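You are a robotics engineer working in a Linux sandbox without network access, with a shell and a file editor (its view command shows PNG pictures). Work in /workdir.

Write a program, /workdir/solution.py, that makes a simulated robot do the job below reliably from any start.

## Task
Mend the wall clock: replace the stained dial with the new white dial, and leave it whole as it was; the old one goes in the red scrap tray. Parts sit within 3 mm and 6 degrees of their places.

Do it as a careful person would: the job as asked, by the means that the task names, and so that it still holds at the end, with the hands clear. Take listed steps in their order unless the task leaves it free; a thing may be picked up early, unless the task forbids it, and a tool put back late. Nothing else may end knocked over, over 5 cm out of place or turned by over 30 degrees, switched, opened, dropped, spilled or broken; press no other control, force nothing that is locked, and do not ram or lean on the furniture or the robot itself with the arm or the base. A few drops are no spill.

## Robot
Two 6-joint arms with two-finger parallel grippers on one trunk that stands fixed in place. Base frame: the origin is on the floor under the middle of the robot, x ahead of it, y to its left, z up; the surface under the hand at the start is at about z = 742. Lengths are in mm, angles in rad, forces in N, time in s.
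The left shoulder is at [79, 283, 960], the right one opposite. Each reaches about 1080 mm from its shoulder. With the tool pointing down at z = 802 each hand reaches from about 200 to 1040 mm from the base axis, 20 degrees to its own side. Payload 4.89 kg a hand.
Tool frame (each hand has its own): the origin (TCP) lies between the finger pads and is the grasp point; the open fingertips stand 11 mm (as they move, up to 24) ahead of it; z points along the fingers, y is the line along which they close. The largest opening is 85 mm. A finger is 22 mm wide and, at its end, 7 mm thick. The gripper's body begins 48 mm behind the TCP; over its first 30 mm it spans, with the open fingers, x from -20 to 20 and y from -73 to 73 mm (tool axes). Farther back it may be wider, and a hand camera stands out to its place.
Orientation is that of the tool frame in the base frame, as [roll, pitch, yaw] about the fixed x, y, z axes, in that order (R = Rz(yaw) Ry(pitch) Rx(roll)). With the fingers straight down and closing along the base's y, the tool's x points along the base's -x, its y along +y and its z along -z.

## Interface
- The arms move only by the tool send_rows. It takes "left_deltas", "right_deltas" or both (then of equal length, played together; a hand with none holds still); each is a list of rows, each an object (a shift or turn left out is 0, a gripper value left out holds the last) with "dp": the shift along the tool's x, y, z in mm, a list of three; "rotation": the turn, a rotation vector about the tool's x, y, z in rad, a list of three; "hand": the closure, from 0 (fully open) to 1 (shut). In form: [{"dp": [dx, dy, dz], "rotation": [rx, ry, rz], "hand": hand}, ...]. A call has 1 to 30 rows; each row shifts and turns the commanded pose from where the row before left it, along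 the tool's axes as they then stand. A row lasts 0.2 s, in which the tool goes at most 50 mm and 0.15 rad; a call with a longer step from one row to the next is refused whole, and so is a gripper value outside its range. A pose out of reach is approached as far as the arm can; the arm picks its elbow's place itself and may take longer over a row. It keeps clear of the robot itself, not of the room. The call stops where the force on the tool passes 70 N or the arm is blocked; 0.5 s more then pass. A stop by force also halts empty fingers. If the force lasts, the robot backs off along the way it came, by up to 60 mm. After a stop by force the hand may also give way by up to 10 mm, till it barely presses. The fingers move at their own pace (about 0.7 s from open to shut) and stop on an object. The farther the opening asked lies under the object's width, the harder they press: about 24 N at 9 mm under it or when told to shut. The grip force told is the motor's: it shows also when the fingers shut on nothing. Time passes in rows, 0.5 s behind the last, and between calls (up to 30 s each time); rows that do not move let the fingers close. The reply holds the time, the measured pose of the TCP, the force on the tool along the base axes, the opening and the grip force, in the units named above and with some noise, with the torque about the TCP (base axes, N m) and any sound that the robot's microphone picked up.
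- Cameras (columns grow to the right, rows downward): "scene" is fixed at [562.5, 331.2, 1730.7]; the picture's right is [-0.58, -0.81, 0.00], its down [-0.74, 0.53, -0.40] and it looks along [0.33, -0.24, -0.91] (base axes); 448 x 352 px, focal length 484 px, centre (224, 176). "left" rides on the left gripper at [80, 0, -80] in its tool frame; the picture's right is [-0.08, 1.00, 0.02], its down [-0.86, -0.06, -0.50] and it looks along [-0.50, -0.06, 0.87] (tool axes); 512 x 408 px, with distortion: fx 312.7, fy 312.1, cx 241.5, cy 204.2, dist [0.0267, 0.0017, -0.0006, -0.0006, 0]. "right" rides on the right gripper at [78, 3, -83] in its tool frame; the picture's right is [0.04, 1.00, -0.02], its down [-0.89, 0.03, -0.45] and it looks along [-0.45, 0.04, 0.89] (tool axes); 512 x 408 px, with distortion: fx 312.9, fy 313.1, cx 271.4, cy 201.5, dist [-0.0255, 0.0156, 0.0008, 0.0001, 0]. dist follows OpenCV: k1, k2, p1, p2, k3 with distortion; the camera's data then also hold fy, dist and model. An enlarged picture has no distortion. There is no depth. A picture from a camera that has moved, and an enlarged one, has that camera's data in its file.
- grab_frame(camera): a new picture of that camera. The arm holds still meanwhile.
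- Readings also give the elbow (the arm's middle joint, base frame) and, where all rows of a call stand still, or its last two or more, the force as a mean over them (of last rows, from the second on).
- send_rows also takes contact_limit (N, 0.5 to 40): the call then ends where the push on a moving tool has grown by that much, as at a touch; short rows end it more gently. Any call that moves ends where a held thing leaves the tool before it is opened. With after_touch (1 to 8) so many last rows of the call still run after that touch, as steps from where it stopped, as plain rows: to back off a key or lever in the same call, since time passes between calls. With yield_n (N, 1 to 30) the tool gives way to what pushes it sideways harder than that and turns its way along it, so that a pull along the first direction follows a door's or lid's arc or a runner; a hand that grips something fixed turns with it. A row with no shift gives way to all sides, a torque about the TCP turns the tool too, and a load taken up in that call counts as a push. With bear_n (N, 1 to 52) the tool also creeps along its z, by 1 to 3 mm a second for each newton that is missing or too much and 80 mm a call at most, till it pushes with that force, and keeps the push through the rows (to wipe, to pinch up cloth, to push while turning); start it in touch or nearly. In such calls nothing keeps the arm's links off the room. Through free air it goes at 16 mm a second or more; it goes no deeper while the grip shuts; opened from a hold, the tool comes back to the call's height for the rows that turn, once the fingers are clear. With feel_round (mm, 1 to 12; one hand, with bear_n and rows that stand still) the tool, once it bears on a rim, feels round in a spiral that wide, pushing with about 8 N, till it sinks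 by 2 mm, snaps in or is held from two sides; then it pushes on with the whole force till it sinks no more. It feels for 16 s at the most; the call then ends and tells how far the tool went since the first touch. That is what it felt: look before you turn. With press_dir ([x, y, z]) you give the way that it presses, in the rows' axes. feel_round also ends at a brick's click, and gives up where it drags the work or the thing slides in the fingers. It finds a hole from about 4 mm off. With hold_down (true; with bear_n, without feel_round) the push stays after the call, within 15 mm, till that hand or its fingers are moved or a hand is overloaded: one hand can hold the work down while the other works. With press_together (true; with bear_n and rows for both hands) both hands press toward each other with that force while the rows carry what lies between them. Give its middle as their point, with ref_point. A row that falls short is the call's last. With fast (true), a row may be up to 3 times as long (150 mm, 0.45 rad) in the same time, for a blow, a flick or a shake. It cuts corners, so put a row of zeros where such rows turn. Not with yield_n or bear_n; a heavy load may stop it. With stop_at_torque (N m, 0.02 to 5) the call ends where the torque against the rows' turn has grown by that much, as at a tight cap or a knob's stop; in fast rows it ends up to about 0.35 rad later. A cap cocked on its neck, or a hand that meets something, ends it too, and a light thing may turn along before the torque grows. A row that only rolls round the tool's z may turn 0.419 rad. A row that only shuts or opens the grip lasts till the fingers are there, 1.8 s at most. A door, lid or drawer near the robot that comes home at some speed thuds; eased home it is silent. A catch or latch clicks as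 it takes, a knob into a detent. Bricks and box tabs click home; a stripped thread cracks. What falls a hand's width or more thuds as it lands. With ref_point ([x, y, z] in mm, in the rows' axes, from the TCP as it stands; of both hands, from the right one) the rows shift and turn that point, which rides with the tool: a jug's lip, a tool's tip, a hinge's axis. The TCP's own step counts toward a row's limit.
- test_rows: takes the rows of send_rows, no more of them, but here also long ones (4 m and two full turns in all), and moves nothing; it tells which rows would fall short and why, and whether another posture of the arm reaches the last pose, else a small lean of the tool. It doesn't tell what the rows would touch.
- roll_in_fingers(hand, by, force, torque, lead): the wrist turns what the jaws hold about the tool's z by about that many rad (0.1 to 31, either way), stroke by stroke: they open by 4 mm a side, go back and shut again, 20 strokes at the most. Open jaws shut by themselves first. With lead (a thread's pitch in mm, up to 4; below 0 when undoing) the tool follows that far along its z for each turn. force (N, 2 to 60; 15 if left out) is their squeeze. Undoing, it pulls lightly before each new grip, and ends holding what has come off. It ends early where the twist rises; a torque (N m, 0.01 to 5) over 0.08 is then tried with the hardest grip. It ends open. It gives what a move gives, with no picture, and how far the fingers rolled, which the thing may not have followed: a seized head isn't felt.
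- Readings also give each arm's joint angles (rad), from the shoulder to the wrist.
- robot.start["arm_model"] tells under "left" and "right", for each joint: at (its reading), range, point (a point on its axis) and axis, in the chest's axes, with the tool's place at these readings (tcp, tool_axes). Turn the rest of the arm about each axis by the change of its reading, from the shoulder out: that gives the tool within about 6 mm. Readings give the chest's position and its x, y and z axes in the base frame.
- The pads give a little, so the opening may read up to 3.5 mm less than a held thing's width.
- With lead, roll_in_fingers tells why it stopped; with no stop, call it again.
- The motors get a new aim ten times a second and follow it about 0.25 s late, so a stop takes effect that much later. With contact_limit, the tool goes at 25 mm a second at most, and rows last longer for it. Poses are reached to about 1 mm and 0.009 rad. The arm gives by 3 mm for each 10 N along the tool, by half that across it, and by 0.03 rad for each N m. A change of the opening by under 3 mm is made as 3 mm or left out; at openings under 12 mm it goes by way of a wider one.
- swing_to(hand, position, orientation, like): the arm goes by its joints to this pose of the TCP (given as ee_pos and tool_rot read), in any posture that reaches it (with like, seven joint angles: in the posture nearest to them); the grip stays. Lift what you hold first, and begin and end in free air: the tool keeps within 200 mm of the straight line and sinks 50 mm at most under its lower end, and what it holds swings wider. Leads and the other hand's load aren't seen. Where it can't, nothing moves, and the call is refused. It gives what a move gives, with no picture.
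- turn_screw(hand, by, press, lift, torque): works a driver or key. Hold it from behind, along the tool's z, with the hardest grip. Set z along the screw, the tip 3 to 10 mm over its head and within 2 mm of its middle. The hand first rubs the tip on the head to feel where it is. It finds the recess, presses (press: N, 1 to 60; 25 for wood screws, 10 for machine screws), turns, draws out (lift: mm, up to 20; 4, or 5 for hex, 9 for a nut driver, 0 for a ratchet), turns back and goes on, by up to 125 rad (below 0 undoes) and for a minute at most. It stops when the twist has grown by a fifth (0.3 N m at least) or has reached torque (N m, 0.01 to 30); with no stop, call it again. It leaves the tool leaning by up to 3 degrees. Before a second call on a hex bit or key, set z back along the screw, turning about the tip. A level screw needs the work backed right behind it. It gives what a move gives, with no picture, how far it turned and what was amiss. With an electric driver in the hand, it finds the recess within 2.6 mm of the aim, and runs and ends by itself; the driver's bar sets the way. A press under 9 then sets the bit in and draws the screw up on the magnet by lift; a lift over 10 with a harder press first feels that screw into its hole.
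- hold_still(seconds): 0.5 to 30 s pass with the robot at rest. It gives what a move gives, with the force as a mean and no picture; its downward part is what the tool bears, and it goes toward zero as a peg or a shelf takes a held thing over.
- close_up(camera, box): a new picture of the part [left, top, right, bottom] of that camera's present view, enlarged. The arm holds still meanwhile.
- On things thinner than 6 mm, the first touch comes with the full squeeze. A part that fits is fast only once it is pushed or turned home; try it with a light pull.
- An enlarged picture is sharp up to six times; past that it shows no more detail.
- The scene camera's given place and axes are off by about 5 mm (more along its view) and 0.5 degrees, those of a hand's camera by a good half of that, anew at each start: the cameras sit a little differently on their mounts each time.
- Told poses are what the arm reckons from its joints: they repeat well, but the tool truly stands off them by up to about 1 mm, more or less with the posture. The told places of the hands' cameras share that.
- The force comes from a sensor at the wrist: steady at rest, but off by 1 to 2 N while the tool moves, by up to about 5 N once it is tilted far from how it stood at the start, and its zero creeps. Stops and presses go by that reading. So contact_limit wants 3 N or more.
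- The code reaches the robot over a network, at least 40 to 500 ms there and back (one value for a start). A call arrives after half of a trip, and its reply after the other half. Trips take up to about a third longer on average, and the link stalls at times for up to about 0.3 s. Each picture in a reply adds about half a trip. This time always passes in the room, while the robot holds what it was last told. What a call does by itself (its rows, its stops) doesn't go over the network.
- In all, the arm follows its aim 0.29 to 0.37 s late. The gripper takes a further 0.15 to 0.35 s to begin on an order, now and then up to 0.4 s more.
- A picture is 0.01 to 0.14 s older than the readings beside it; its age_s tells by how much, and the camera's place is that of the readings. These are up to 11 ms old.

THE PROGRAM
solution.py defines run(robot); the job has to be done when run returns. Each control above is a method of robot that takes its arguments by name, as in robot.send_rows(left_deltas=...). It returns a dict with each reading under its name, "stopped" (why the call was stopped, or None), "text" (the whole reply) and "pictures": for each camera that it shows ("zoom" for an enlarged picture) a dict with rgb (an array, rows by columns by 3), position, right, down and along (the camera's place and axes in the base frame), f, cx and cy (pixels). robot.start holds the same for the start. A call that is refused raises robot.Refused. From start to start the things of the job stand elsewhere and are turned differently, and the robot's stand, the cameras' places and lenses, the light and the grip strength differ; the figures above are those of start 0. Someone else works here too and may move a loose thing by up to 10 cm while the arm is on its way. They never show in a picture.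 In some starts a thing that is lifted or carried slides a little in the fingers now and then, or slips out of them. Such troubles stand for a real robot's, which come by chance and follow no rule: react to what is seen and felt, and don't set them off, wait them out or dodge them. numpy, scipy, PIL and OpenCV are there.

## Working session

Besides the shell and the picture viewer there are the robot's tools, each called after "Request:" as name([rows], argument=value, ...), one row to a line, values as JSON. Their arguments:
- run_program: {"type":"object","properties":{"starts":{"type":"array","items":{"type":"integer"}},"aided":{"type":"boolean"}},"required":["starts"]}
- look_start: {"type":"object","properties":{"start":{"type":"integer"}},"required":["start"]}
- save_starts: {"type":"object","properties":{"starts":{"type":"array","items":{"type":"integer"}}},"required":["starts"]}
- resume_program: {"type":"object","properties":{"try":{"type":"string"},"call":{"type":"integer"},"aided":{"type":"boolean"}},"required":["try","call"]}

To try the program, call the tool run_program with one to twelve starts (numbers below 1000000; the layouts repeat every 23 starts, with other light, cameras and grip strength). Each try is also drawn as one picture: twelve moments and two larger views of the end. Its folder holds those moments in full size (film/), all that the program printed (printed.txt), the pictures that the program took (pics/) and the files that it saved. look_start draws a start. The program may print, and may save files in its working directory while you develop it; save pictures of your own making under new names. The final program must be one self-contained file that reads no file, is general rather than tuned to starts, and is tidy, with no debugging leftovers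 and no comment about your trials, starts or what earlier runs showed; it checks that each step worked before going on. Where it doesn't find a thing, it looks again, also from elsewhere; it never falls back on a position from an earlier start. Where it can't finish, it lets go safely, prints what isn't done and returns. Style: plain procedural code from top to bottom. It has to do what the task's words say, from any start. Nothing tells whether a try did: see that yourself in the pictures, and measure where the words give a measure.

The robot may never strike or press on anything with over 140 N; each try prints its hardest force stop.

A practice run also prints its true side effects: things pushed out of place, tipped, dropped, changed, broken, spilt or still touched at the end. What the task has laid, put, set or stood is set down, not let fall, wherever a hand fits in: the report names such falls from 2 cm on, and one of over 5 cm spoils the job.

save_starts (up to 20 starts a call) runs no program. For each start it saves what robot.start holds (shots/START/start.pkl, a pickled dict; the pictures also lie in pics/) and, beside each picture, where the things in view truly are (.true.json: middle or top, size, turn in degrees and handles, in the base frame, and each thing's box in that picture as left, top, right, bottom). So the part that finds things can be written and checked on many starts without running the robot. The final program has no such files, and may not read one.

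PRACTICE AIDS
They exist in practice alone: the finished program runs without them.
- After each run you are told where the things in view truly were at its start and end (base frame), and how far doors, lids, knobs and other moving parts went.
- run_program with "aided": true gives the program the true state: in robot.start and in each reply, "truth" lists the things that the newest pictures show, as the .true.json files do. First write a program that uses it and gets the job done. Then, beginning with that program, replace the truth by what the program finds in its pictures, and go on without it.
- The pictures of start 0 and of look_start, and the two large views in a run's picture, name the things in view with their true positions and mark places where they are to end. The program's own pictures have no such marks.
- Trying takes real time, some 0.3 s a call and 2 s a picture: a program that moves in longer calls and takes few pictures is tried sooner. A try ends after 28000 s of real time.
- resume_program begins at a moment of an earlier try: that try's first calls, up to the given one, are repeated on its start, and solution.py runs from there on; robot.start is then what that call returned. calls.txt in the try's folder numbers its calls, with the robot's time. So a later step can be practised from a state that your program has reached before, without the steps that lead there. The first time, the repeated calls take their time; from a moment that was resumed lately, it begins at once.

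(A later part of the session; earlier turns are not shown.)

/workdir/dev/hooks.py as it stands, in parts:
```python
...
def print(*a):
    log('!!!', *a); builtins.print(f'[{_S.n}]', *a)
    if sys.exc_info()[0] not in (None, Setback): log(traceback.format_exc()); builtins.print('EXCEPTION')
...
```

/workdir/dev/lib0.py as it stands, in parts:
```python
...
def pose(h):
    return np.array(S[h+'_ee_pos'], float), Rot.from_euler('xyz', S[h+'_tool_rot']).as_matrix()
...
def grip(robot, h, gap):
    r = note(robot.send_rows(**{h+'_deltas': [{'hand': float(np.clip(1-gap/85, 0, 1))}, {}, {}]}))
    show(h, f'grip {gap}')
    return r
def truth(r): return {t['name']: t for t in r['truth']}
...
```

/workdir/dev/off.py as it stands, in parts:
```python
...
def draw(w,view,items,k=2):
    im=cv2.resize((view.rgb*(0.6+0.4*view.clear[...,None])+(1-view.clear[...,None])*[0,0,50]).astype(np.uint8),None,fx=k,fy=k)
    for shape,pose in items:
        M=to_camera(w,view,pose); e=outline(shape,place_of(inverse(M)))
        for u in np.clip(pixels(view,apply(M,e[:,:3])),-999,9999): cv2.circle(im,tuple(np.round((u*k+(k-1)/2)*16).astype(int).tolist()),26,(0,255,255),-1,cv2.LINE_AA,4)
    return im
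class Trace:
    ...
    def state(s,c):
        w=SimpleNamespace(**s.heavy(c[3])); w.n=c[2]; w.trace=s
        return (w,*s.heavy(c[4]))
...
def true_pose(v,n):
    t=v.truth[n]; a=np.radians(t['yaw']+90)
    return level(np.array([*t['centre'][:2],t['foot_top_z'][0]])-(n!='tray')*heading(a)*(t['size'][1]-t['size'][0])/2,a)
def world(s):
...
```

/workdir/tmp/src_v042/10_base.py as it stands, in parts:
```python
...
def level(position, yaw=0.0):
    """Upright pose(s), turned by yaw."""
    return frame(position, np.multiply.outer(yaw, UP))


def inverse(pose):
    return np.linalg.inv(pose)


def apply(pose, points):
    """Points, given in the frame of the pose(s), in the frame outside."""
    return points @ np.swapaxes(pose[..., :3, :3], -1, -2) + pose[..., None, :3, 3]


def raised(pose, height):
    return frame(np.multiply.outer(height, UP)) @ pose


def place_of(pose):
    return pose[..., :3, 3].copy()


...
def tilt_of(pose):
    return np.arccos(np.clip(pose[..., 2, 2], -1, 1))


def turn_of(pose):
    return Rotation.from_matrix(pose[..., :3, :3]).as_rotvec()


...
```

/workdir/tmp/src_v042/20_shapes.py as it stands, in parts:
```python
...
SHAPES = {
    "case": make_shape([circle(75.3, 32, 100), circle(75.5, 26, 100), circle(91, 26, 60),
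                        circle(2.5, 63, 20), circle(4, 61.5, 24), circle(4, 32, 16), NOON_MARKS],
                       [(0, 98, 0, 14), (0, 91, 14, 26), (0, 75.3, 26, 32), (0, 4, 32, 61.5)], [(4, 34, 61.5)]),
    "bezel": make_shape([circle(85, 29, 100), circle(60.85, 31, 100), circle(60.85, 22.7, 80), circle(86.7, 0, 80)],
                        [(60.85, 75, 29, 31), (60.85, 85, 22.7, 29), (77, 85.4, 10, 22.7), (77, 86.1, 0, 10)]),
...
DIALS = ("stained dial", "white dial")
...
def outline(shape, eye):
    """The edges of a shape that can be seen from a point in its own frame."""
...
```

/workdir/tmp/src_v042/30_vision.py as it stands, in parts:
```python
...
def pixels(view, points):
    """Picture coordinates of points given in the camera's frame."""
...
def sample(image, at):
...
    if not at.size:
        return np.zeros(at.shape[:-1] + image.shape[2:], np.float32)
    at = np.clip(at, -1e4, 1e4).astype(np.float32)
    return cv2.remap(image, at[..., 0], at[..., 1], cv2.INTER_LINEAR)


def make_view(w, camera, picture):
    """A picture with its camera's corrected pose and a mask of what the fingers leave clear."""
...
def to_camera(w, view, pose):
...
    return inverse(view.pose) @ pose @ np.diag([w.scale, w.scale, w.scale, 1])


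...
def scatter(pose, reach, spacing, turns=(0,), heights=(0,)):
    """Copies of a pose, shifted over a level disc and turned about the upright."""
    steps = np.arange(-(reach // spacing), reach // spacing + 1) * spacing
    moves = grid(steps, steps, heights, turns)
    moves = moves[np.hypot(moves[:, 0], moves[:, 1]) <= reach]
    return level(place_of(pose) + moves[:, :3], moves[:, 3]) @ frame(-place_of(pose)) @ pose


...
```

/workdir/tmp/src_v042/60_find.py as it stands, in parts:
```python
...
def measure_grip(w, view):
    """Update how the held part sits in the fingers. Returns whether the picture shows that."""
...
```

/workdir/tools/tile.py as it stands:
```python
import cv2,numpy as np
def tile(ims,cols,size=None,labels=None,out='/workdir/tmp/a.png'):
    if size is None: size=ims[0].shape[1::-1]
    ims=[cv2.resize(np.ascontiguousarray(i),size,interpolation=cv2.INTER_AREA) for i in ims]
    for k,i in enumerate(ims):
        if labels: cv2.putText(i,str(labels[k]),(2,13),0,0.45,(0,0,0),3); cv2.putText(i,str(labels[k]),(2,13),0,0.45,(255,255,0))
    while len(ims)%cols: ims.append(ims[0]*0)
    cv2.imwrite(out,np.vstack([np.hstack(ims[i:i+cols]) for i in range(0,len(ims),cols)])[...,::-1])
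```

```bash
cd /workdir && cat src/30_vision.py; cat dev/off.py dev/hooks.py
```

```text
# ---------------------------------------------------------------- pictures

def tool_pose(w, hand):
    return frame(w.now[hand + "_ee_pos"], Rotation.from_euler("xyz", w.now[hand + "_tool_rot"]).as_rotvec())


def pixels(view, points):
    """Picture coordinates of points given in the camera's frame."""
    depth = np.maximum(points[..., 2], 1.0)
    x, y = points[..., 0] / depth, points[..., 1] / depth
    if view.dist is not None:
        k1, k2, p1, p2, k3 = (float(k) for k in view.dist)
        r2 = np.minimum(x * x + y * y, 2.0)
        k = 1 + r2 * (k1 + r2 * (k2 + r2 * k3))
        x, y = x * k + 2 * p1 * x * y + p2 * (r2 + 2 * x * x), y * k + 2 * p2 * x * y + p1 * (r2 + 2 * y * y)
    return np.stack([view.cx - 0.5 + view.fx * x, view.cy - 0.5 + view.fy * y], -1)


def sample(image, at):
    """The image's values at a 2-D array of picture coordinates."""
    if not at.size:
        return np.zeros(at.shape[:-1] + image.shape[2:], np.float32)
    at = np.clip(at, -1e4, 1e4).astype(np.float32)
    return cv2.remap(image, at[..., 0], at[..., 1], cv2.INTER_LINEAR)


def make_view(w, camera, picture):
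    """A picture with its camera's corrected pose and a mask of what the fingers leave clear."""
    told = frame(picture["position"])
    told[:3, :3] = np.column_stack([picture["right"], picture["down"], picture["along"]])
    rgb = np.asarray(picture["rgb"], np.float32)
    view = SimpleNamespace(rgb=rgb, told=told, pose=told @ w.tweak[camera], dist=picture.get("dist"), fields={},
                           fx=picture["f"], fy=picture.get("fy", picture["f"]), cx=picture["cx"], cy=picture["cy"],
                           clear=np.pad(np.ones(np.subtract(rgb.shape[:2], 6), np.float32), 3))
    if camera in HANDS:
        view.tool = told @ inverse(w.mount.setdefault(camera, inverse(tool_pose(w, camera)) @ told))
        half, tip = w.now[camera + "_finger_gap"] / 2, tip_length(w.now[camera + "_finger_gap"])
        blocks = (grid((-11, 11.5), (half - 0.5, half + 7.5), (tip - 1.5, tip - 40)),
                  np.vstack([grid((-8, 9), (half + 6, half + 13), (tip - 5,)),
                             grid((-10, 11), (half + 6, half + 16), (tip - 45,))]),
                  np.vstack([grid((-19, 19), (half + 4, half + 32), (tip - 42,)), grid((-19, 19), (8, 70), (-62,))]))
        for block in blocks:
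            for side in (1, -1):
                corners = pixels(view, apply(inverse(view.pose) @ view.tool, block * [1, side, 1]))
                cv2.fillConvexPoly(view.clear, cv2.convexHull(np.round(corners).astype(np.int32)), 0)
    return view


def listen(w, reply):
    """Note the sounds that a reply tells of."""
    w.heard += " ".join(row for row in reply["text"].splitlines() if row.startswith("heard"))
    return reply


def look(w, camera):
    w.last_view[camera] = make_view(w, camera, listen(w, w.robot.grab_frame(camera=camera))["pictures"][camera])
    return w.last_view[camera]


def look_closely(w, camera, points):
    """An enlarged picture of these points; the camera has not moved since its last plain picture."""
    view = w.last_view[camera]
    size = np.array(view.rgb.shape[1::-1])
    at = np.clip(pixels(view, apply(inverse(view.pose), points)), 0, size)
    half = size / 2 * np.clip(((np.ptp(at, axis=0) + 30) / size).max(), 0.2, 0.95)
    middle = np.clip((at.min(0) + at.max(0)) / 2, half, size - half)
    reply = w.robot.close_up(camera=camera, box=[int(v) for v in (*(middle - half), *(middle + half))])
    return make_view(w, camera, listen(w, reply)["pictures"]["zoom"])


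def to_camera(w, view, pose):
    """What takes a shape at this pose into the camera's frame, in mm."""
    return inverse(view.pose) @ pose @ np.diag([w.scale, w.scale, w.scale, 1])


def with_mask(view, clear):
    return SimpleNamespace(**{**vars(view), "clear": clear})


def behind(w, view, name):
    """The view less what a part in front hides."""
    rows, columns = view.clear.shape
    at = grid(np.arange(2, rows, 4), np.arange(2, columns, 4))
    far = 600 * np.c_[(at[:, 1] - view.cx) / view.fx, (at[:, 0] - view.cy) / view.fy, np.ones(len(at))]
    back = inverse(to_camera(w, view, w.pose[name]))
    hidden = shaded(SHAPES[name].tubes + [-2, 2, -1, 1], apply(back, far), place_of(back))
    hidden = cv2.resize(hidden.reshape(-1, len(range(2, columns, 4))).astype(np.float32), (columns, rows))
    return with_mask(view, view.clear * (hidden < 0.1))


def in_sight(w, view, pose, edges):
    """The share of these edges that lies in the clear part of the picture."""
    return flatten(view, apply(pose, edges[:, :3] * w.scale)[None])[1].mean()


def flatten(view, points):
    """The colours at a 2-D array of points, and which of them are in clear view."""
    at = pixels(view, apply(inverse(view.pose), points))
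    return sample(view.rgb, at), sample(view.clear, at) > 0.99


# ---------------------------------------------------------------- matching shapes to pictures

def edge_field(view, blur):
    """The edge direction (as a doubled angle) at each pixel, of length 1 where the edge is distinct."""
    blur = 2 ** (round(2 * np.log2(max(blur, 0.7))) / 2)
    if blur not in view.fields:
        smooth = cv2.GaussianBlur(view.rgb, (0, 0), max(0.6, 0.5 * blur))
        gy, gx = np.gradient(smooth, axis=(0, 1))
        tensor = np.dstack([(gx * gx - gy * gy).sum(2), (2 * gx * gy).sum(2), (gx * gx + gy * gy).sum(2)])
        tensor = cv2.GaussianBlur(tensor, (0, 0), 0.8 * blur)
        view.fields[blur] = tensor[..., :2] / (tensor[..., 2:] + np.float32(6 / max(1, blur) ** 1.5))
    return view.fields[blur]


def agreement(view, shape, poses, blur):
    """How well (up to 1) the picture's edges run along the shape's, for poses in the camera's frame."""
    marks = np.zeros(len(poses))
    field = edge_field(view, blur) * view.clear[..., None]
    eyes = -np.einsum("kij,ki->kj", poses[:, :3, :3], poses[:, :3, 3]) / (poses[:, :3, 0] ** 2).sum(1)[:, None]
    _, group = np.unique(np.round(unit(eyes) * 5) @ [1, 16, 256], return_inverse=True)
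    for members in np.split(np.argsort(group, kind="stable"), np.cumsum(np.bincount(group))[:-1]):
        edges = outline(shape, eyes[members[0]]).astype(np.float32)
        edges = edges[::1 + (len(edges) // 100 if len(poses) > 50 else 0)]
        for chunk in np.array_split(members, 1 + len(members) // 2000):
            pose = poses[chunk].astype(np.float32)
            points, tangents = apply(pose, edges[:, :3]), edges[:, 3:6] @ np.swapaxes(pose[:, :3, :3], 1, 2)
            at = pixels(view, points)
            dx, dy = (tangents[..., k] * points[..., 2] - points[..., k] * tangents[..., 2] for k in (0, 1))
            found = sample(field, at)
            along = (found[..., 0] * (dy * dy - dx * dx) - found[..., 1] * 2 * dx * dy) / (dx * dx + dy * dy + 1e-9)
            marks[chunk] = along.sum(1) / np.maximum(sample(view.clear, at).sum(1), shape.share * max(len(edges), 20))
    return marks


def nearest_edges(view, shape, pose, reach):
    """For the shape's visible points: the points, the picture's edges beside them, and their normals."""
    edges = outline(shape, place_of(inverse(pose)))
    at = pixels(view, apply(pose, edges[:, :3]))
    along = unit(pixels(view, apply(pose, edges[:, :3] + 0.01 * edges[:, 3:6])) - at)
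    across = along[:, ::-1] * [1, -1]
    steps = np.arange(-round(2 * reach) - 4, round(2 * reach) + 5) / 2
    smooth = cv2.GaussianBlur(view.rgb, (0, 0), 0.7)
    section = steps[:, None] * across[:, None]
    profile = sum(sample(smooth, (at + k * along)[:, None] + section) for k in (-1.5, 0, 1.5)) / 3
    grey = profile.sum(2)
    strength = np.where(edges[:, 6:] > 0, grey[:, 6:] + grey[:, :-6] - 2 * grey[:, 3:-3],
                        np.linalg.norm(profile[:, 4:-2] - profile[:, 2:-4], axis=2))
    before, here, after, steps = strength[:, :-2], strength[:, 1:-1], strength[:, 2:], steps[4:-4]
    peak = (here > before) & (here >= after) & (here > 2.5)
    merit = peak * np.sqrt(np.abs(here)) * np.exp(-1.5 * (steps / reach) ** 2)
    best = np.arange(len(edges)), merit.argmax(1)
    offset = steps[best[1]] + 0.25 * (before - after)[best] / np.minimum((before + after - 2 * here)[best], -1e-6)
    found = at + offset[:, None] * across
    good = (merit[best] > 0) & (sample(view.clear, np.stack([at, found])).min(0) > 0.99)
    return edges[good, :3], found[good], across[good]


def fit(sights, poses_at, spread, reach=1.5):
    """Least squares: the numbers x, each within about `spread` of 0, that lay shapes on the pictures' edges.

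    sights are pairs (view, shape); poses_at(x) gives each shape's pose in its camera's frame."""
    spread = np.asarray(spread, float)
    x = np.zeros(len(spread))
    for shrink in (1, 0.8, 0.6, 0.4, 0.3, 0.2):
        poses = poses_at(x * spread)
        reaches = [1.5 + shrink * reach * view.fx / np.linalg.norm(place_of(pose))
                   for (view, _), pose in zip(sights, poses)]
        pairs = [nearest_edges(*sight, pose, r) for sight, pose, r in zip(sights, poses, reaches)]
        tolerance = np.concatenate([np.full(len(pair[0]), r / 2.5) for pair, r in zip(pairs, reaches)])

        def misses(values):
            return np.concatenate([((pixels(view, apply(pose, points)) - found) * across).sum(1)
                                   for (view, _), pose, (points, found, across)
                                   in zip(sights, poses_at(values * spread), pairs)])

        miss = misses(x)
        slope = np.stack([(misses(x + 1e-3 * e) - miss) / 1e-3 for e in np.eye(len(x))], 1)
        step = np.zeros(len(x))
        for _ in range(8):
            weight = 1 / (1 + ((miss + slope @ step) / tolerance) ** 2) ** 2
            step = -np.linalg.solve(slope.T @ (slope * weight[:, None]) + np.eye(len(x)), slope.T @ (weight * miss) + x)
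        x += step
    return x * spread


def refine(w, views, shape, pose, spread, pivot=None):
    """The nearby pose that fits best; `spread` holds shifts and turns along and about the pivot's axes."""
    pivot = pose if pivot is None else pivot

    def moved(x):
        return pivot @ frame(x[:3], x[3:]) @ inverse(pivot) @ pose

    sights = [(view, shape) for view in views]
    return moved(fit(sights, lambda x: [to_camera(w, view, moved(x)) for view in views], spread))


def marks_of(w, views, shape, poses, blur=0.3):
    """How well the pictures, blurred by so many mm, show the shape at each pose."""
    marks = 0
    for view in views:
        seen = to_camera(w, view, poses)
        marks += agreement(view, shape, seen, blur * view.fx / np.median(np.linalg.norm(place_of(seen), axis=1)))
    return marks / len(views)


def mark_of(w, views, shape, pose):
    return marks_of(w, views, shape, pose[None])[0]


def search(w, views, shape, seeds, spacing, spread, pivot=None, tries=4):
    """The best-fitting pose and its mark, starting from seed poses that lie about `spacing` apart."""
    marks = marks_of(w, views, shape, seeds, 0.6 * spacing)
    jitter = np.random.default_rng(0).normal(size=(4, 300, 6)) * spread
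    jitter[:, 0] = 0
    results = []
    for _ in range(tries):
        pose = seeds[marks.argmax()]
        axes = slice(0 if spread[5] else 2, 3)
        alike = np.linalg.norm(seeds[:, :3, axes] - pose[:3, axes], axis=(1, 2)) < 0.4
        marks[alike & (np.linalg.norm(place_of(seeds) - place_of(pose), axis=1) < 3 * spacing)] = -1
        for shrink, moves in zip((0.7, 0.5, 0.3, 0.15), jitter):
            about = pose if pivot is None else pivot
            near = about @ frame(shrink * moves[:, :3], shrink * moves[:, 3:]) @ inverse(about) @ pose
            pose = near[marks_of(w, views, shape, near, 0.7 * shrink * spacing).argmax()]
        pose = refine(w, views, shape, pose, spread, pivot)
        results.append((pose, mark_of(w, views, shape, pose)))
        if marks.max() < 0:
            break
    return max(results, key=lambda result: result[1])


def scatter(pose, reach, spacing, turns=(0,), heights=(0,)):
    """Copies of a pose, shifted over a level disc and turned about the upright."""
    steps = np.arange(-(reach // spacing), reach // spacing + 1) * spacing
    moves = grid(steps, steps, heights, turns)
    moves = moves[np.hypot(moves[:, 0], moves[:, 1]) <= reach]
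    return level(place_of(pose) + moves[:, :3], moves[:, 3]) @ frame(-place_of(pose)) @ pose


def read_noon(w, view, pose):
    """A dial's pose turned so that its x points to the printed 12, and how well the numerals match."""
    face = np.zeros((440, 440), np.uint8)
    for hour in range(1, 13):
        (width, _), _ = cv2.getTextSize(str(hour), cv2.FONT_HERSHEY_TRIPLEX, 2.1, 4)
        x, y = 220 + 166 * np.sin(hour * np.pi / 6), 220 - 166 * np.cos(hour * np.pi / 6)
        cv2.putText(face, str(hour), (int(x - width / 2 + 2), int(y + 22)), cv2.FONT_HERSHEY_TRIPLEX, 2.1, 255, 4)
    ring = np.arange(30, 51, 0.5)[:, None, None] * heading(np.radians(np.arange(360)))
    drawn = sample(face.astype(np.float32), 220 - 4 * ring[..., 1::-1])
    colours, clear = flatten(view, apply(pose, (ring + 3 * UP) * w.scale))
    ink, clear = -np.log(colours.sum(2) + 10), clear.astype(np.float32)
    ink, drawn = ((cv2.GaussianBlur(image * mask, (0, 0), 1.5) / (cv2.GaussianBlur(mask, (0, 0), 1.5) + 1e-6)
                   - cv2.GaussianBlur(image * mask, (0, 0), 6) / (cv2.GaussianBlur(mask, (0, 0), 6) + 1e-6)) * mask
                  for image, mask in ((ink, clear), (drawn, np.ones_like(clear))))
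    turned = [np.roll(drawn, degrees, 1) * clear for degrees in range(360)]
    match = np.array([(ink * each).sum() / (np.linalg.norm(ink) * np.linalg.norm(each) + 1e-6) for each in turned])
    return pose @ level((0, 0, 0), np.radians(match.argmax())), match.max()


def read_blade(w, views, shape, pose):
    """A pointer's pose turned about its hub till its blade fits, and the blade's mark."""
    blade = make_shape([blade_of(shape)], shape.tubes, share=0.7)
    return search(w, views, blade, pose @ level((0, 0, 0), np.arange(0, 6.28, 0.03)), 1, [0, 0, 0, 0, 0, 0.03], tries=2)


def finger_sight(view):
    """The open fingers as something to fit in this view."""
    return with_mask(view, np.ones_like(view.clear)), FINGERS


def align_to_fingers(w, hand, views):
    """Correct where a hand's camera sits from where its pictures show the open fingers."""
    shifts = frame(grid(*[np.arange(-9, 9.1, 0.75)] * 3))
    sights = [finger_sight(view) for view in views]
    rough = shifts[sum(agreement(*sight, inverse(w.mount[hand] @ shifts), 1.0) for sight in sights).argmax()]
    x = fit(sights, lambda x: [inverse(view.told @ rough @ frame(x[:3], x[3:])) @ view.tool for view in views],
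            [3, 3, 3, 0.01, 0.01, 0.01], reach=1.0)
    w.tweak[hand] = rough @ frame(x[:3], x[3:])
    for view in views:
        view.pose = view.told @ w.tweak[hand]


import sys,glob,pickle,json,time; sys.path[:0]=['/workdir/tools']
from tile import tile
for f in sorted(glob.glob('/workdir/src/*.py')): exec(compile(open(f).read(),f,'exec'))
np.set_printoptions(precision=2,suppress=True,linewidth=200)
def shot(s):
    st=pickle.load(open(f'/workdir/shots/{s}/start.pkl','rb')); T={}
    for f in glob.glob(f'/workdir/shots/{s}/pics/*.true.json'):
        for t in json.load(open(f))['things']: T[t['name']]=t
    w=SimpleNamespace(now=st,tweak={c:np.eye(4) for c in('scene','left','right')},mount={},scale=1.0,pose={},stack=[],last_view={},bench=742.,held={})
    return w,{c:make_view(w,c,st['pictures'][c]) for c in('scene','left','right')},T
def draw(w,view,items,k=2):
    im=cv2.resize((view.rgb*(0.6+0.4*view.clear[...,None])+(1-view.clear[...,None])*[0,0,50]).astype(np.uint8),None,fx=k,fy=k)
    for shape,pose in items:
        M=to_camera(w,view,pose); e=outline(shape,place_of(inverse(M)))
        for u in np.clip(pixels(view,apply(M,e[:,:3])),-999,9999): cv2.circle(im,tuple(np.round((u*k+(k-1)/2)*16).astype(int).tolist()),26,(0,255,255),-1,cv2.LINE_AA,4)
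    return im
class Trace:
    def __init__(s, d):
        d='/workdir/runs/'+d; f=open(d+'/trace.pkl','rb'); s.views={}; s.calls=[]
        while True:
            try: r=pickle.load(f)
            except Exception: break
            if r[0]=='view': s.views[r[1]]=r
            else: s.calls.append(r)
    def view(s,i,pose=None,clear=None):
        r=s.views[i]; dec=lambda b:cv2.imdecode(np.frombuffer(b,np.uint8),-1).astype(np.float32)
        v=SimpleNamespace(**r[4],rgb=dec(r[5]),clear=dec(clear or r[7])/255,fields={}); v.n=r[2]; v.camera=r[3]; v.truth=r[6]
        if pose is not None: v.pose=pose
        return v
    def heavy(s,x):
        if isinstance(x,tuple) and len(x) and isinstance(x[0],str) and x[0]=='view': return s.view(*x[1:])
        if isinstance(x,tuple) and len(x) and isinstance(x[0],str) and x[0]=='packed': return cv2.imdecode(np.frombuffer(x[1],np.uint8),-1).astype(float)
        if isinstance(x,list): return [s.heavy(v) for v in x]
        if isinstance(x,dict): return {k:s.heavy(v) for k,v in x.items()}
        return x.copy() if isinstance(x,np.ndarray) else x
    def state(s,c):
        w=SimpleNamespace(**s.heavy(c[3])); w.n=c[2]; w.trace=s
        return (w,*s.heavy(c[4]))
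    def each(s,name,n=None):
        for c in s.calls:
            if c[1]==name and n in (None,c[2]): yield s.state(c)
    def at(s,name,n=None): return next(s.each(name,n))
def _next(w,zoom):
    for i,r in w.trace.views.items():
        if r[2]>w.n and (r[4]['dist'] is None and r[4]['fx']>500 or r[4]['dist'] is None and r[3]!='scene')==zoom:
            w.n=r[2]; return w.trace.view(i)
def look(w,camera):
    w.last_view[camera]=_next(w,False); return w.last_view[camera]
def look_closely(w,camera,points): return _next(w,True)
def true_pose(v,n):
    t=v.truth[n]; a=np.radians(t['yaw']+90)
    return level(np.array([*t['centre'][:2],t['foot_top_z'][0]])-(n!='tray')*heading(a)*(t['size'][1]-t['size'][0])/2,a)
def world(s):
    w0,V,T=shot(s); t=time.time()
    w=new_world(SimpleNamespace(start=w0.now)); w.mount=w0.mount; seat_all(w,np.eye(4))
    for h in HANDS: align_to_fingers(w,h,[V[h]])
    ok=spot_clock(w,V['scene']); e=place_of(w.pose['case'])[:2]-T['cream bezel']['centre'][:2]; es=w.scale-T['cream bezel']['size'][0]/174
    w.scale=T['clock case']['size'][1]/229.3; w.bench=T['clock case']['foot_top_z'][0]
    w.pose['case']=level((*T['cream bezel']['centre'][:2],w.bench),np.radians(T['clock case']['yaw']+90)); w.pose.update({n:seat_of(w,n) for n in w.stack})
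    w.ahead=bearing(place_of(w.pose['case']))
    w.main = min(HANDS, key=lambda hand: np.linalg.norm(place_of(w.pose["case"]) - w.shoulder[hand]))
    align_scene_camera(w,V['scene']); map_bench(w,list(V.values()))
    ok2=spot_tray(w,V['scene']) or spot_tray(w,V['left'])
    tr=T.get('scrap'); d=T['white dial']; y=np.radians(d['yaw']+90)
    w.pose['white dial']=level(np.array([*d['centre'][:2],w.bench])-5*heading(y),y)
    map_bench(w,list(V.values()))
    return w


# ======================= DEV HOOKS
import sys, pickle, time, traceback, builtins
np.set_printoptions(precision=2, suppress=True, linewidth=220)
_LOG = open('log.txt', 'w'); _TRACE = open('trace.pkl', 'wb'); _S = SimpleNamespace(n=0, truth={}, w=None, views=0, t=0, fmax=0, fresh=set())
_TN = {'clock case': 'case', 'brass hand cap': 'cap', 'cream bezel': 'bezel', 'red scrap tray': 'tray'}
def log(*a): _LOG.write(' '.join(map(str, a)) + '\n'); _LOG.flush()
def print(*a):
    log('!!!', *a); builtins.print(f'[{_S.n}]', *a)
    if sys.exc_info()[0] not in (None, Setback): log(traceback.format_exc()); builtins.print('EXCEPTION')
def _dump(x): pickle.dump(x, _TRACE); _TRACE.flush()
def _truth(r):
    if r.get('truth'): _S.fresh = set()
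    for t in r.get('truth') or []:
        if 'centre' in t:
            n = _TN.get(t['name'], t['name']); n = 'bezel' if 'bezel' in n else 'cap' if 'hand cap' in n else n
            _S.truth[n] = t; _S.fresh.add(n)
def _tp(n):
    t = _S.truth[n]; a = np.radians(t['yaw'] + 90)
    return level(np.array([*t['centre'][:2], t['foot_top_z'][0]]) - (n != 'tray') * heading(a) * (t['size'][1] - t['size'][0]) / 2, a)
def _cmp(w, n):
    if n not in w.pose: return f'{n}: unknown'
    s = f"{n} at {place_of(w.pose[n])} yaw {np.degrees(yaw_of(w.pose[n])):.1f} tilt {np.degrees(tilt_of(w.pose[n])):.1f}"
    if n in _S.fresh: s += f"  ERR {place_of(w.pose[n]) - place_of(_tp(n))} yaw {np.degrees(wrap(yaw_of(w.pose[n]) - yaw_of(_tp(n)))):.1f} truetilt {_S.truth[n]['tilt']}"
    return s
class _Spy:
    def __init__(s, robot): s.r, s.start, s.Refused = robot, robot.start, robot.Refused; _truth(s.start)
    def __getattr__(s, name):
        def call(**kw):
            r = getattr(s.r, name)(**kw); _S.n += 1; _truth(r)
            if name in ('grab_frame', 'close_up'): return r
            _S.t = r['time']
            extra = [l for l in r['text'].split('\n') if not l.startswith(('left', 'right', 'chest', 'time', 'hardest', 'stops so', 'stopped', 'truth'))]
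            for h in HANDS:
                if h + '_deltas' in kw or kw.get('hand') == h:
                    rows = kw.get(h + '_deltas', [])
                    log(f"      #{_S.n} t={r['time']:.0f} {h[0]} {len(rows)}r {({k: v for k, v in kw.items() if 'deltas' not in k and k != 'press_dir'} or '')} p={r[h+'_ee_pos']} F={r[h+'_force']} gap={r[h+'_finger_gap']}/{r[h+'_grasp_force']:.0f}" + (f" otherF={r[OTHER[h]+'_force']} {r[OTHER[h]+'_ee_pos']}" if np.linalg.norm(r[OTHER[h]+'_force']) > 4 else ''), (r['stopped'] or '').split('; the commanded')[0][:220], [e[:110] for e in extra if e and e not in (r['stopped'] or '')] or '')
            return r
        return call
def _light(x):
    if isinstance(x, SimpleNamespace) and hasattr(x, 'rgb'): return ('view', x.id, x.pose, cv2.imencode('.png', (x.clear * 255).astype(np.uint8))[1].tobytes())
    if isinstance(x, (list, tuple)): return [_light(v) for v in x]
    if isinstance(x, dict): return {k: _light(v) for k, v in x.items() if k not in ('pictures', 'truth', 'text', 'arm_model')}
    if isinstance(x, np.ndarray) and x.size > 5000: return ('packed', cv2.imencode('.png', x.astype(np.uint16))[1].tobytes())
    return x
_make_view = make_view
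def make_view(w, camera, picture):
    v = _make_view(w, camera, picture); v.id = _S.views; _S.views += 1
    _dump(('view', v.id, _S.n, camera, {k: x for k, x in vars(v).items() if k not in ('rgb', 'clear', 'fields')}, cv2.imencode('.png', v.rgb.astype(np.uint8))[1].tobytes(), {n: _S.truth[n] for n in _S.fresh}, _light(v)[3]))
    return v
def _spy(name, tell, snap=True, before=None):
    if name not in globals(): return
    inner = globals()[name]
    def outer(w, *a, **k):
        _S.w = w; t0 = time.process_time()
        if snap: _dump(('call', name, _S.n, _light({k: v for k, v in vars(w).items() if k != 'robot'}), _light(a)))
        if before: log(before(w, *a))
        r = inner(w, *a, **k)
        if tell: log(f"  {name} [{time.process_time() - t0:.1f}s] {tell(w, r, *a)}")
        return r
    globals()[name] = outer
_spy('search', lambda w, r, v, sh, seeds, *a: f"  v{v[0].id} n={len(seeds)} mark {r[1]:.2f}", False)
_spy('read_noon', lambda w, r, v, *a: f"  v{v.id} match {r[1]:.2f}", False)
_spy('spot_clock', lambda w, r, *a: f"{r} scale {w.scale:.3f} " + _cmp(w, 'case'))
_spy('survey_clock', lambda w, r, *a: f"scale {w.scale:.4f} true {_S.truth.get('case', {'size': [0, 0]})['size'][1] / 229.3:.4f} tweak {place_of(w.tweak[w.main])} " + _cmp(w, 'case'))
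_spy('track_clock', lambda w, r, *a: f"{r} " + _cmp(w, 'case'))
_spy('read_clock_turn', lambda w, r, *a: f"{r} " + _cmp(w, 'case'))
_spy('spot_tray', lambda w, r, *a: f"{r} " + _cmp(w, 'tray') + f" size {getattr(w, 'tray_size', 0)}")
_spy('track_tray', lambda w, r, *a: f"{r} " + _cmp(w, 'tray'))
_spy('spot_white_dial', lambda w, r, *a: f"{r} " + _cmp(w, 'white dial'))
_spy('find_lying', lambda w, r, h, v, n: f"{r} " + _cmp(w, n))
_spy('measure_grip', lambda w, r, *a: f'{r} ' + _cmp(w, w.held) + f" intool {place_of(inverse(w.grip))}")
_spy('inspect', lambda w, r, h, n: _cmp(w, n))
_spy('find_again', lambda w, r, h, n: f"{r} {whereabouts(w, n)} " + _cmp(w, n))
_spy('likely_spots', lambda w, r, h, n, s, reach: f"{reach} {np.round(r).tolist()}")
_spy('hunt', lambda w, r, v, n, s, reach: f"{reach} v{v[0].id} mark {r[1]:.2f} at {place_of(r[0])} tilt {np.degrees(tilt_of(r[0])):.0f}")
_spy('lower_to_seat', lambda w, r, h, p: f"{bool(r)} over {height_over(w, h, p @ w.grip):.1f}")
_spy('read_pointers', None)
_spy('map_bench', lambda w, r, *a: f"front {w.front} wall {w.wall}")
_spy('plan_move', lambda w, r, n, g: f"{r[0]} -> {r[2]} {place_of(r[3])} grip {place_of(r[1])} lean {np.pi - tilt_of(r[1]):.2f}")
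_spy('pick_up', None, True, lambda w, n, g: f"===== {n} -> {g}   (call {_S.n}, t={_S.t})")
for _n in ('mount', 'set_down', 'line_up', 'press_home', 'pull_off'): _spy(_n, None, True, lambda w, *a, _n=_n: f" -- {_n}")
_run = run
def run(robot):
    try: _run(_Spy(robot))
    except Exception: print(traceback.format_exc()[-900:])
    log(f"END t={_S.t} cpu={time.process_time():.0f} views={_S.views}")
```

Request:
save_starts(starts=[137,132])

```text
shots/137: start.pkl, pics/000_scene.true.json, pics/000_right.true.json, pics/000_left.true.json
shots/132: start.pkl, pics/000_scene.true.json, pics/000_right.true.json, pics/000_left.true.json
```

```bash
cd /workdir && cat src/20_shapes.py; cat runs/042_start137/pics/274_left.json | tr -d ' \n' | cut -c1-700
```

```text
# ---------------------------------------------------------------- shapes
# In units of a clock 200 across, which the measured scale turns into mm. A part's origin is the
# middle of its underside; its x points to 12 o'clock or along its pointer.
# An edge row is (point, tangent, printed); a tube is (inner radius, outer radius, bottom, top).

def circle(radius, z, count, printed=0, middle=(0, 0), span=np.pi):
    angles = (np.arange(count) + 0.5) / count * 2 * span - span
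    return np.c_[radius * heading(angles) + [*middle, z], heading(angles + np.pi / 2), np.full(count, printed)]


def line(start, end, count, printed=0):
    start, end = np.array(start, float), np.array(end, float)
    points = start + np.outer((np.arange(count) + 1) / (count + 1), end - start)
    return np.c_[points, np.tile([*unit(end - start), printed], (count, 1))]


def mirrored(edges):
    return np.vstack([edges, edges * [1, -1, 1, 1, -1, 1, 1]])


def make_shape(edges, tubes=(), walls=(), share=0.35):
    """Walls (radius, bottom, top) are cylinders whose outlines count as edges; `share` of all edges must be in view."""
    return SimpleNamespace(edges=np.vstack(edges), tubes=np.array(tubes, float).reshape(-1, 4),
                           walls=np.array(walls, float).reshape(-1, 3), share=share)


def hand_shape(*corners):
    """A clock hand: a hub, and a blade whose one side runs through these corners."""
    pointer = [mirrored(line((*a, 2.2), (*b, 2.2), int((b[0] - a[0]) / 2) + 3)) for a, b in zip(corners, corners[1:])]
    hub = [circle(radius, z, count) for radius, count in ((9, 44), (4.3, 22)) for z in (0, 10)]
    return make_shape(hub + pointer, [(4.3, 9, 0, 10)], [(9, 0, 10)])


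DIAL = make_shape([circle(55.15, 3, 120, printed=1), circle(4.7, 3, 16), circle(64.3, 16, 40)]
                  + [line(50.5 * way + 3 * UP, 54.5 * way + 3 * UP, 3, printed=1)
                     for way in heading(np.arange(12) * np.pi / 6)],
                  [(4.7, 61, 0, 3), (59.5, 63, 3, 9), (62, 64.3, 9, 16)])
# The two pins that take the dial's tab, and the hanging loop: they mark 12 o'clock on the case.
NOON_MARKS = np.vstack([mirrored(circle(1.5, 39, 6, middle=(70.4, 7.8))),
                        circle(15.8, 11.6, 24, middle=(112.4, 0), span=2.2),
                        circle(11.8, 11.6, 20, middle=(112.4, 0), span=2.2)])
SHAPES = {
    "case": make_shape([circle(75.3, 32, 100), circle(75.5, 26, 100), circle(91, 26, 60),
                        circle(2.5, 63, 20), circle(4, 61.5, 24), circle(4, 32, 16), NOON_MARKS],
                       [(0, 98, 0, 14), (0, 91, 14, 26), (0, 75.3, 26, 32), (0, 4, 32, 61.5)], [(4, 34, 61.5)]),
    "bezel": make_shape([circle(85, 29, 100), circle(60.85, 31, 100), circle(60.85, 22.7, 80), circle(86.7, 0, 80)],
                        [(60.85, 75, 29, 31), (60.85, 85, 22.7, 29), (77, 85.4, 10, 22.7), (77, 86.1, 0, 10)]),
    "stained dial": DIAL,
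    "white dial": DIAL,
    "hour hand": hand_shape((10, 2.15), (19.8, 1.65), (24.5, 6.25), (36.2, 0.5)),
    "minute hand": hand_shape((10, 2.2), (28.8, 1.65), (36.1, 4.1), (54.1, 0.5)),
    "cap": make_shape([circle(8, 11, 44), circle(4, 15, 26), circle(8, 0, 44), circle(4.3, 0, 22)],
                      [(0, 8, 0, 11), (0, 6, 11, 13), (0, 4, 13, 15)], [(8, 0, 11)]),
}
# The outline of the wide-open fingers, in mm in the tool frame.
FINGERS = make_shape([mirrored(line(a, b, 10)) for a, b in (
    ((11, 42.7, 7.5), (11, 49.2, 7.5)), ((11, 49.2, 6), (11, 49.2, -2)),
    ((6, 42.7, 10.9), (-6, 42.7, 10.9)), ((-11, 42.7, 5), (-11, 42.7, -20)))])
# Where each part sits on the case, with the hands at 3:00.
SEATS = {"stained dial": level(32 * UP), "white dial": level(32 * UP), "hour hand": level(35 * UP, -np.pi / 2),
         "minute hand": level(45 * UP), "cap": level(55.7 * UP), "bezel": level(26 * UP)}
# The room that a thing takes, as upright rings (x, inner radius, outer radius, height), the main one first.
DIAL_BULK = [(0, 60, 65, 16), (0, 0, 62, 3), (69, 0, 6, 3)]
BULK = {"case": [(0, 0, 100, 16), (0, 0, 91, 26), (0, 0, 75, 32), (70, 0, 8, 39), (112, 0, 16, 14), (0, 0, 4, 63)],
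        "bezel": [(0, 61, 87, 31)], "stained dial": DIAL_BULK, "white dial": DIAL_BULK, "cap": [(0, 0, 8, 15)],
        "hour hand": [(0, 0, 9, 10), (16, 0, 5, 2.2), (28, 0, 7, 2.2)],
        "minute hand": [(0, 0, 9, 10), (16, 0, 4, 2.2), (27, 0, 4, 2.2), (38, 0, 5, 2.2), (50, 0, 4, 2.2)]}
DIALS = ("stained dial", "white dial")
POINTERS = ("hour hand", "minute hand")
SMALL = POINTERS + ("cap",)
CLICKING = ("cap", "bezel")
MENDED = ["white dial", "hour hand", "minute hand", "cap", "bezel"]
TRAY_RIM, TRAY_FLOOR, TRAY_WALL = 25.0, 4.0, 3.0


def outline(shape, eye):
    """The edges of a shape that can be seen from a point in its own frame."""
    edges = [shape.edges]
    for radius, bottom, top in shape.walls:
        spread = np.arccos(min(1.0, radius / max(np.hypot(*eye[:2]), 1e-6)))
        if np.hypot(*eye[:2]) > 0.25 * abs(eye[2]):
            for side in radius * heading(np.arctan2(eye[1], eye[0]) + np.array([spread, -spread])):
                edges.append(line(side + bottom * UP, side + top * UP, int((top - bottom) / 2)))
    edges = np.vstack(edges)
    return edges[~shaded(shape.tubes + [0.25, -0.25, 0.25, -0.25], edges[:, :3], eye)]


def shaded(tubes, points, eye):
    """Which points have one of the tubes between them and the eye."""
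    ray = eye - points
    rise = np.where(np.abs(ray[:, 2:]) < 1e-6, 1e-6, ray[:, 2:])
    low, high = np.sort(np.clip([(tubes[:, k] - points[:, 2:]) / rise for k in (2, 3)], 0, 1), axis=0)
    a, b, c = ((u[:, :2] * v[:, :2]).sum(1)[:, None] for u, v in ((ray, ray), (ray, points), (points, points)))
    first, nearest, last = (a * t * t + 2 * b * t + c for t in (low, np.clip(-b / (a + 1e-9), low, high), high))
    return ((high > low) & (nearest < tubes[:, 1] ** 2) & (np.maximum(first, last) > tubes[:, 0] ** 2)).any(1)


def clock_shape(w, seen=None):
    """The case with all that is on it; with `seen`, only that part's edges, in its own frame."""
    edges, tubes, walls = [], [], []
    for name in ["case"] + w.stack:
        shape, pose = SHAPES[name], inverse(w.pose[seen or "case"]) @ w.pose[name]
        pose[:3, 3] /= w.scale
        tubes.append(shape.tubes + [0, 0, pose[2, 3], pose[2, 3]])
        if seen in (None, name):
            points, tangents = apply(pose, shape.edges[:, :3]), shape.edges[:, 3:6] @ pose[:3, :3].T
            edges.append(np.c_[points, tangents, shape.edges[:, 6]])
            walls.append(shape.walls + [0, pose[2, 3], pose[2, 3]])
    return make_shape(edges, np.vstack(tubes), np.vstack(walls))


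def blade_of(shape):
    """The edges of a pointer without its hub."""
    return shape.edges[shape.edges[:, 0] > 9.5]


def hull_of(w, name):
    """Points of a part on which it may rest."""
    if name in SMALL:
        return SHAPES[name].edges[::4, :3] * w.scale
    return circle(61 if name in DIALS else 82, 0, 48)[:, :3] * w.scale


def seat_of(w, name):
    return w.pose["case"] @ level(place_of(SEATS[name]) * w.scale, yaw_of(SEATS[name]))


def top_of(w, name):
    return place_of(w.pose[name]) + BULK[name][0][3] * w.scale * UP


def tip_length(gap):
    """How far the fingertips stand ahead of the TCP at this opening."""
    return np.sqrt(57.15 ** 2 - (gap / 2 - 5.7) ** 2) - 33.2


{"position":[791.0,161.8,953.3],"right":[-0.0408,0.9986,0.0332],"down":[0.869,0.0191,0.4944],"along":[0.4931,0.049,-0.8686],"f":316.7,"cx":258.4,"cy":192.7,"fy":317.1,"dist":[0.0436,0.0038,0.0005,-0.0004,0],"model":"radial","age_s":0.034}
```

```bash
cd /workdir && cat > dev/q1.py <<'E'
exec(open('/workdir/dev/off.py').read())
from PIL import Image
w=world(137)
def pic(d,n,cam='left',gap=28):
    j=json.load(open(f'/workdir/runs/{d}/pics/{n}_{cam}.json')); j['rgb']=np.array(Image.open(f'/workdir/runs/{d}/pics/{n}_{cam}.png').convert('RGB'))
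    w.now=dict(w.now); w.now[cam+'_finger_gap']=gap
    return make_view(w,cam,j)
D='042_start137'
print(w.scale,w.bench)
v0=pic(D,265,gap=60)
print('tool',place_of(v0.tool),turn_of(v0.tool), tilt_of(v0.tool))
p,m=search(w,[v0],SHAPES['bezel'],scatter(level((*place_of(v0.tool)[:2],w.bench)),120,4),4,[3,3,0.5,0,0,0])
print(place_of(p),m)
tool=raised(v0.tool,-55); w.held='bezel'; g0=inverse(p)@tool
print('grip',place_of(g0))
ims=[draw(w,v0,[(SHAPES['bezel'],p)])]
_s=search
def search(*a,**k):
    r=_s(*a,**k); print('   mark',round(r[1],3),'tilt',np.degrees(tilt_of(r[0])).round(1), place_of(r[0])); R.append(r); return r
for n in (274,277,284):
    R=[]; w.grip=g0
    v=pic(D,n); print(n,'tool',place_of(v.tool),np.degrees(np.pi-tilt_of(v.tool)),measure_grip(w,v),place_of(w.grip),np.degrees(turn_of(inverse(g0)@w.grip)))
    ims+=[draw(w,v,[(SHAPES['bezel'],r[0])]) for r in R[:2]]
tile(ims[:6],3,(640,510))
E
python3 dev/q1.py
```

```text
1.0641081552551241 732.0
tool [675.2  267.89 831.08] [0.08 3.14 0.  ] 3.133229423951854
[671.36 189.41 731.71] 0.8725600242614746
grip [ 3.84 78.48 44.37]
   mark 0.535 tilt 0.9 [874.69  84.46 822.11]
   mark 0.58 tilt 30.2 [839.6   91.07 814.69]
274 tool [876.38 162.39 867.43] 0.0 True [17.93 80.03 49.95] [ 11.23 -27.96   3.04]
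   mark 0.545 tilt 28.9 [902.75  78.51 846.37]
   mark 0.554 tilt 29.0 [902.41  78.46 846.73]
277 tool [892.85 164.33 872.09] 29.86273959512106 True [ 3.43 78.33 44.47] [ 0.8  -0.56  0.  ]
   mark 0.551 tilt 25.0 [694.65 -30.76 799.6 ]
   mark 0.539 tilt 25.0 [694.67 -30.73 799.6 ]
284 tool [687.04  54.46 827.5 ] 26.16621431147899 True [ 3.51 78.26 44.31] [ 0.37 -0.97  0.  ]
```

View /workdir/tmp/a.png

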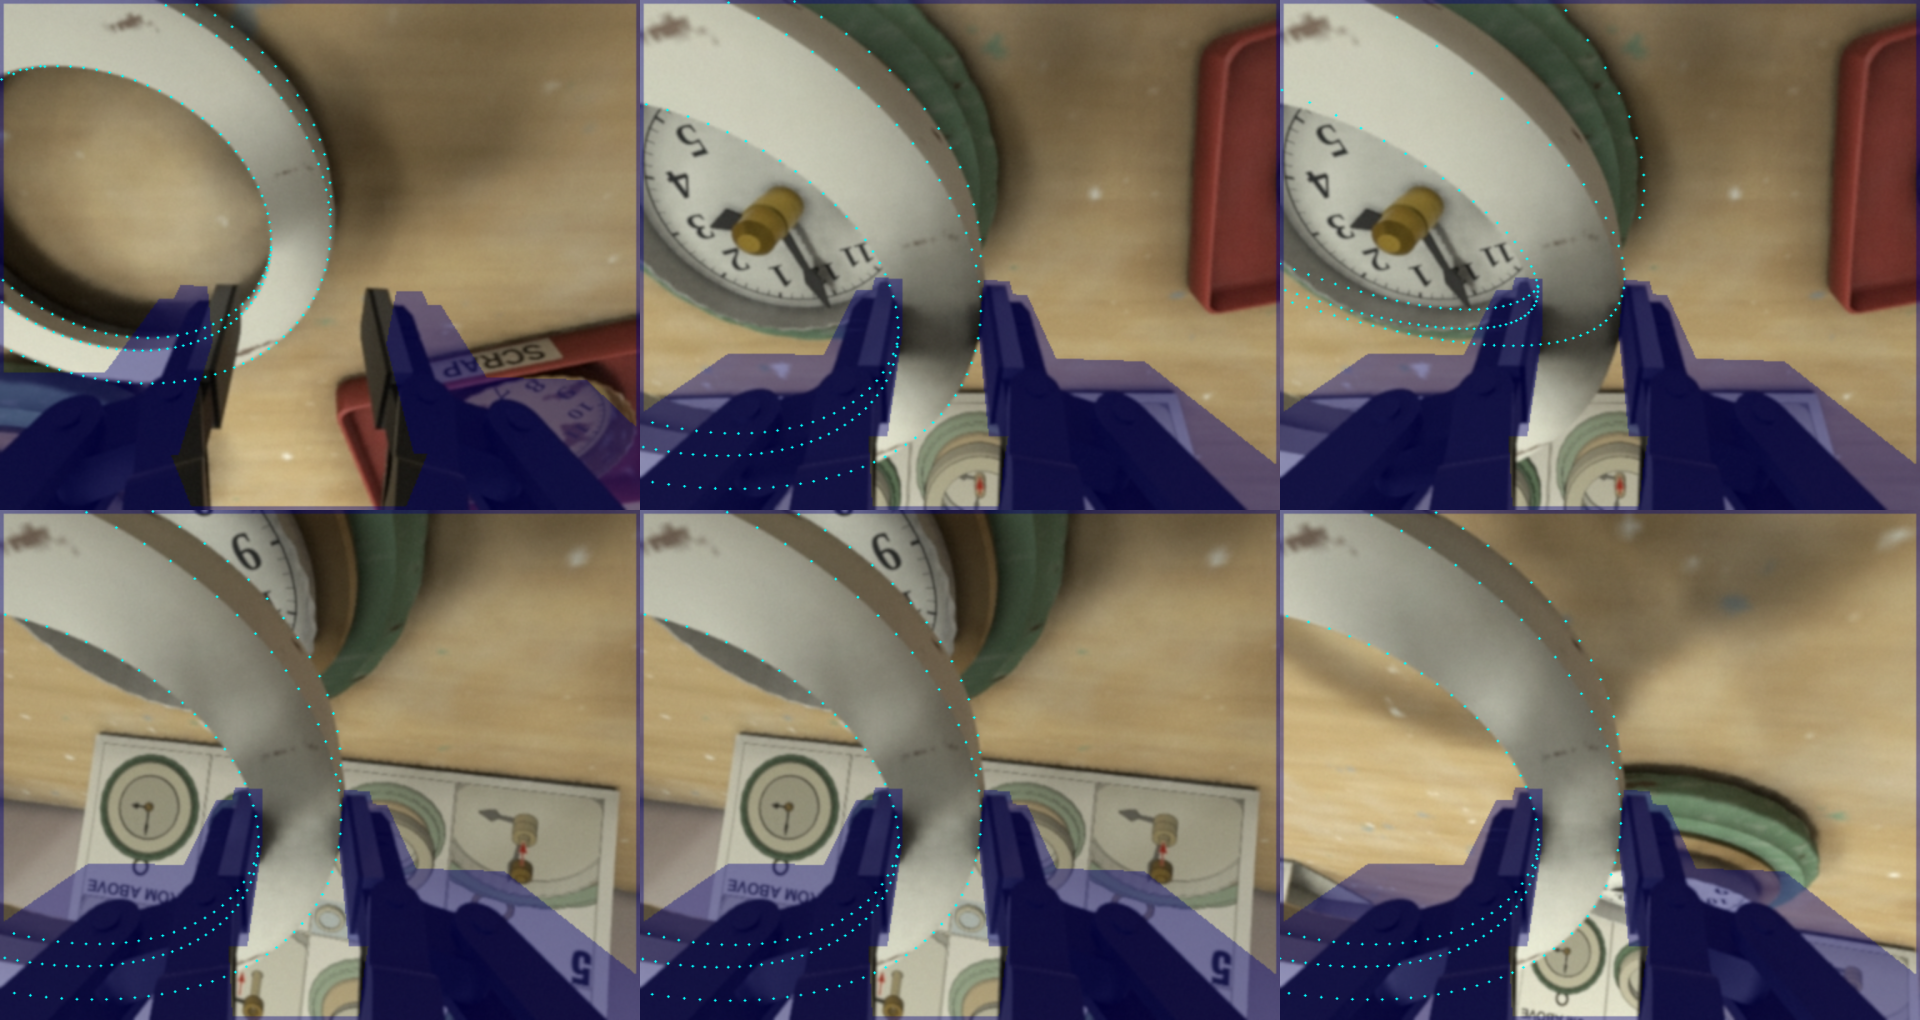

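```bash
cd /workdir; ls -d runs/*/trace.pkl | wc -l; nproc; ls -d runs/*/trace.pkl | cut -d/ -f2 | cut -d_ -f1 | uniq -c | tr '\n' ' '; cat > dev/q2.py <<'E'
exec(open('/workdir/dev/off.py').read())
import os
from multiprocessing import Pool
def job(d):
    out=[]
    try: T=Trace(d)
    except Exception: return out
    for c in T.calls:
        if c[1]=='measure_grip' and c[3].get('held') in ('bezel',)+DIALS:
            w,v=T.state(c)
            keep=dict(scale=w.scale,grip=w.grip,held=w.held,pose=w.pose,bench=w.bench,stack=w.stack)
            v.rgb=v.rgb.astype(np.uint8)
            out.append((d,c[2],keep,v))
    return out
ds=[p.split('/')[-2] for p in sorted(glob.glob('/workdir/runs/*/trace.pkl')) if int(p.split('/')[-2][:3])>=15]
with Pool(4) as P: R=sum(P.map(job,ds),[])
pickle.dump(R,open('/workdir/tmp/grips.pkl','wb')); print(len(R), sum(r[2]['held']=='bezel' for r in R))
E
python3 dev/q2.py
```

```text
84
2
      3 008       4 009       4 010       1 011       1 012       1 013       6 014      11 015       6 016       4 019       8 020       8 021       8 022       4 023       3 027       6 033       6 041 418 110
```

```bash
cd /workdir && ls -la tmp/grips.pkl && cat > dev/q3.py <<'E'
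exec(open('/workdir/dev/off.py').read())
from multiprocessing import Pool
cv2.setNumThreads(1)
R=pickle.load(open('/workdir/tmp/grips.pkl','rb'))
_s=search
def search(*a,**k):
    r=_s(*a,**k); L.append(r); return r
L=[]
def job(i):
    d,n,keep,v=R[i]; w=SimpleNamespace(**keep); v.rgb=v.rgb.astype(np.float32); L.clear(); g0=w.grip.copy(); name=w.held
    ok=measure_grip(w,v)
    def rel(p):
        c=inverse(v.tool)@p@g0; 
        z0=inverse(g0)[:3,2]; z1=(inverse(v.tool)@p)[:3,2]
        return np.r_[place_of(inverse(v.tool)@p)-place_of(inverse(g0)),np.degrees(np.cross(z0,z1))]
    def share(p):
        M=to_camera(w,v,p); e=outline(SHAPES[name],place_of(inverse(M))); return sample(v.clear,pixels(v,apply(M,e[:,:3]))[None]).mean()
    err=None
    if name in v.truth: err=(np.linalg.norm((place_of(w.pose[name])-place_of(true_pose(v,name)))[:2]), np.degrees(tilt_of(w.pose[name]))-v.truth[name]['tilt'])
    return d,n,name,ok,L[0][1],L[1][1],rel(L[0][0]),rel(L[1][0]),share(L[0][0]),share(L[1][0]),err
with Pool(2) as P: O=P.map(job,range(len(R)),8)
pickle.dump(O,open('/workdir/tmp/grips_out.pkl','wb'))
for name in ('bezel',)+DIALS:
    o=[x for x in O if x[2]==name]
    print(name,len(o),'as_before mark pct',np.percentile([x[4] for x in o],[0,5,25,50,100]),'share',np.percentile([x[8] for x in o],[0,5,50,100]))
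    for x in o:
        if np.abs(x[6]-x[7]).max()>3 and x[5]>x[4]-0.03 or not x[3]: print('  ',x[0],x[1],x[3],'%.2f %.2f'%x[4:6],x[6].round(0),x[7].round(0),'%.2f %.2f'%x[8:10],x[10] and np.round(x[10],1))
E
time python3 dev/q3.py
```

```text
-rw-r--r-- 1 agent agent 612904873 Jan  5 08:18 tmp/grips.pkl
Still running in the background as job /tmp/bash_jobs.1000/6197d4039a8f (pid 12287).
```

```bash
free -m; ps aux --sort=-%cpu | head -5 | cut -c1-150
```

```text
               total        used        free      shared  buff/cache   available
Mem:            3983        1920        2150          13          73        2062
Swap:              0           0           0
USER       PID %CPU %MEM    VSZ   RSS TTY      STAT START   TIME COMMAND
root         1  0.3  0.3  65848 14004 ?        S<Ll Jan04   2:35 /process_api --firecracker-init --addr 0.0.0.0:2024 --max-ws-buffer-size 32768 --bloc
```

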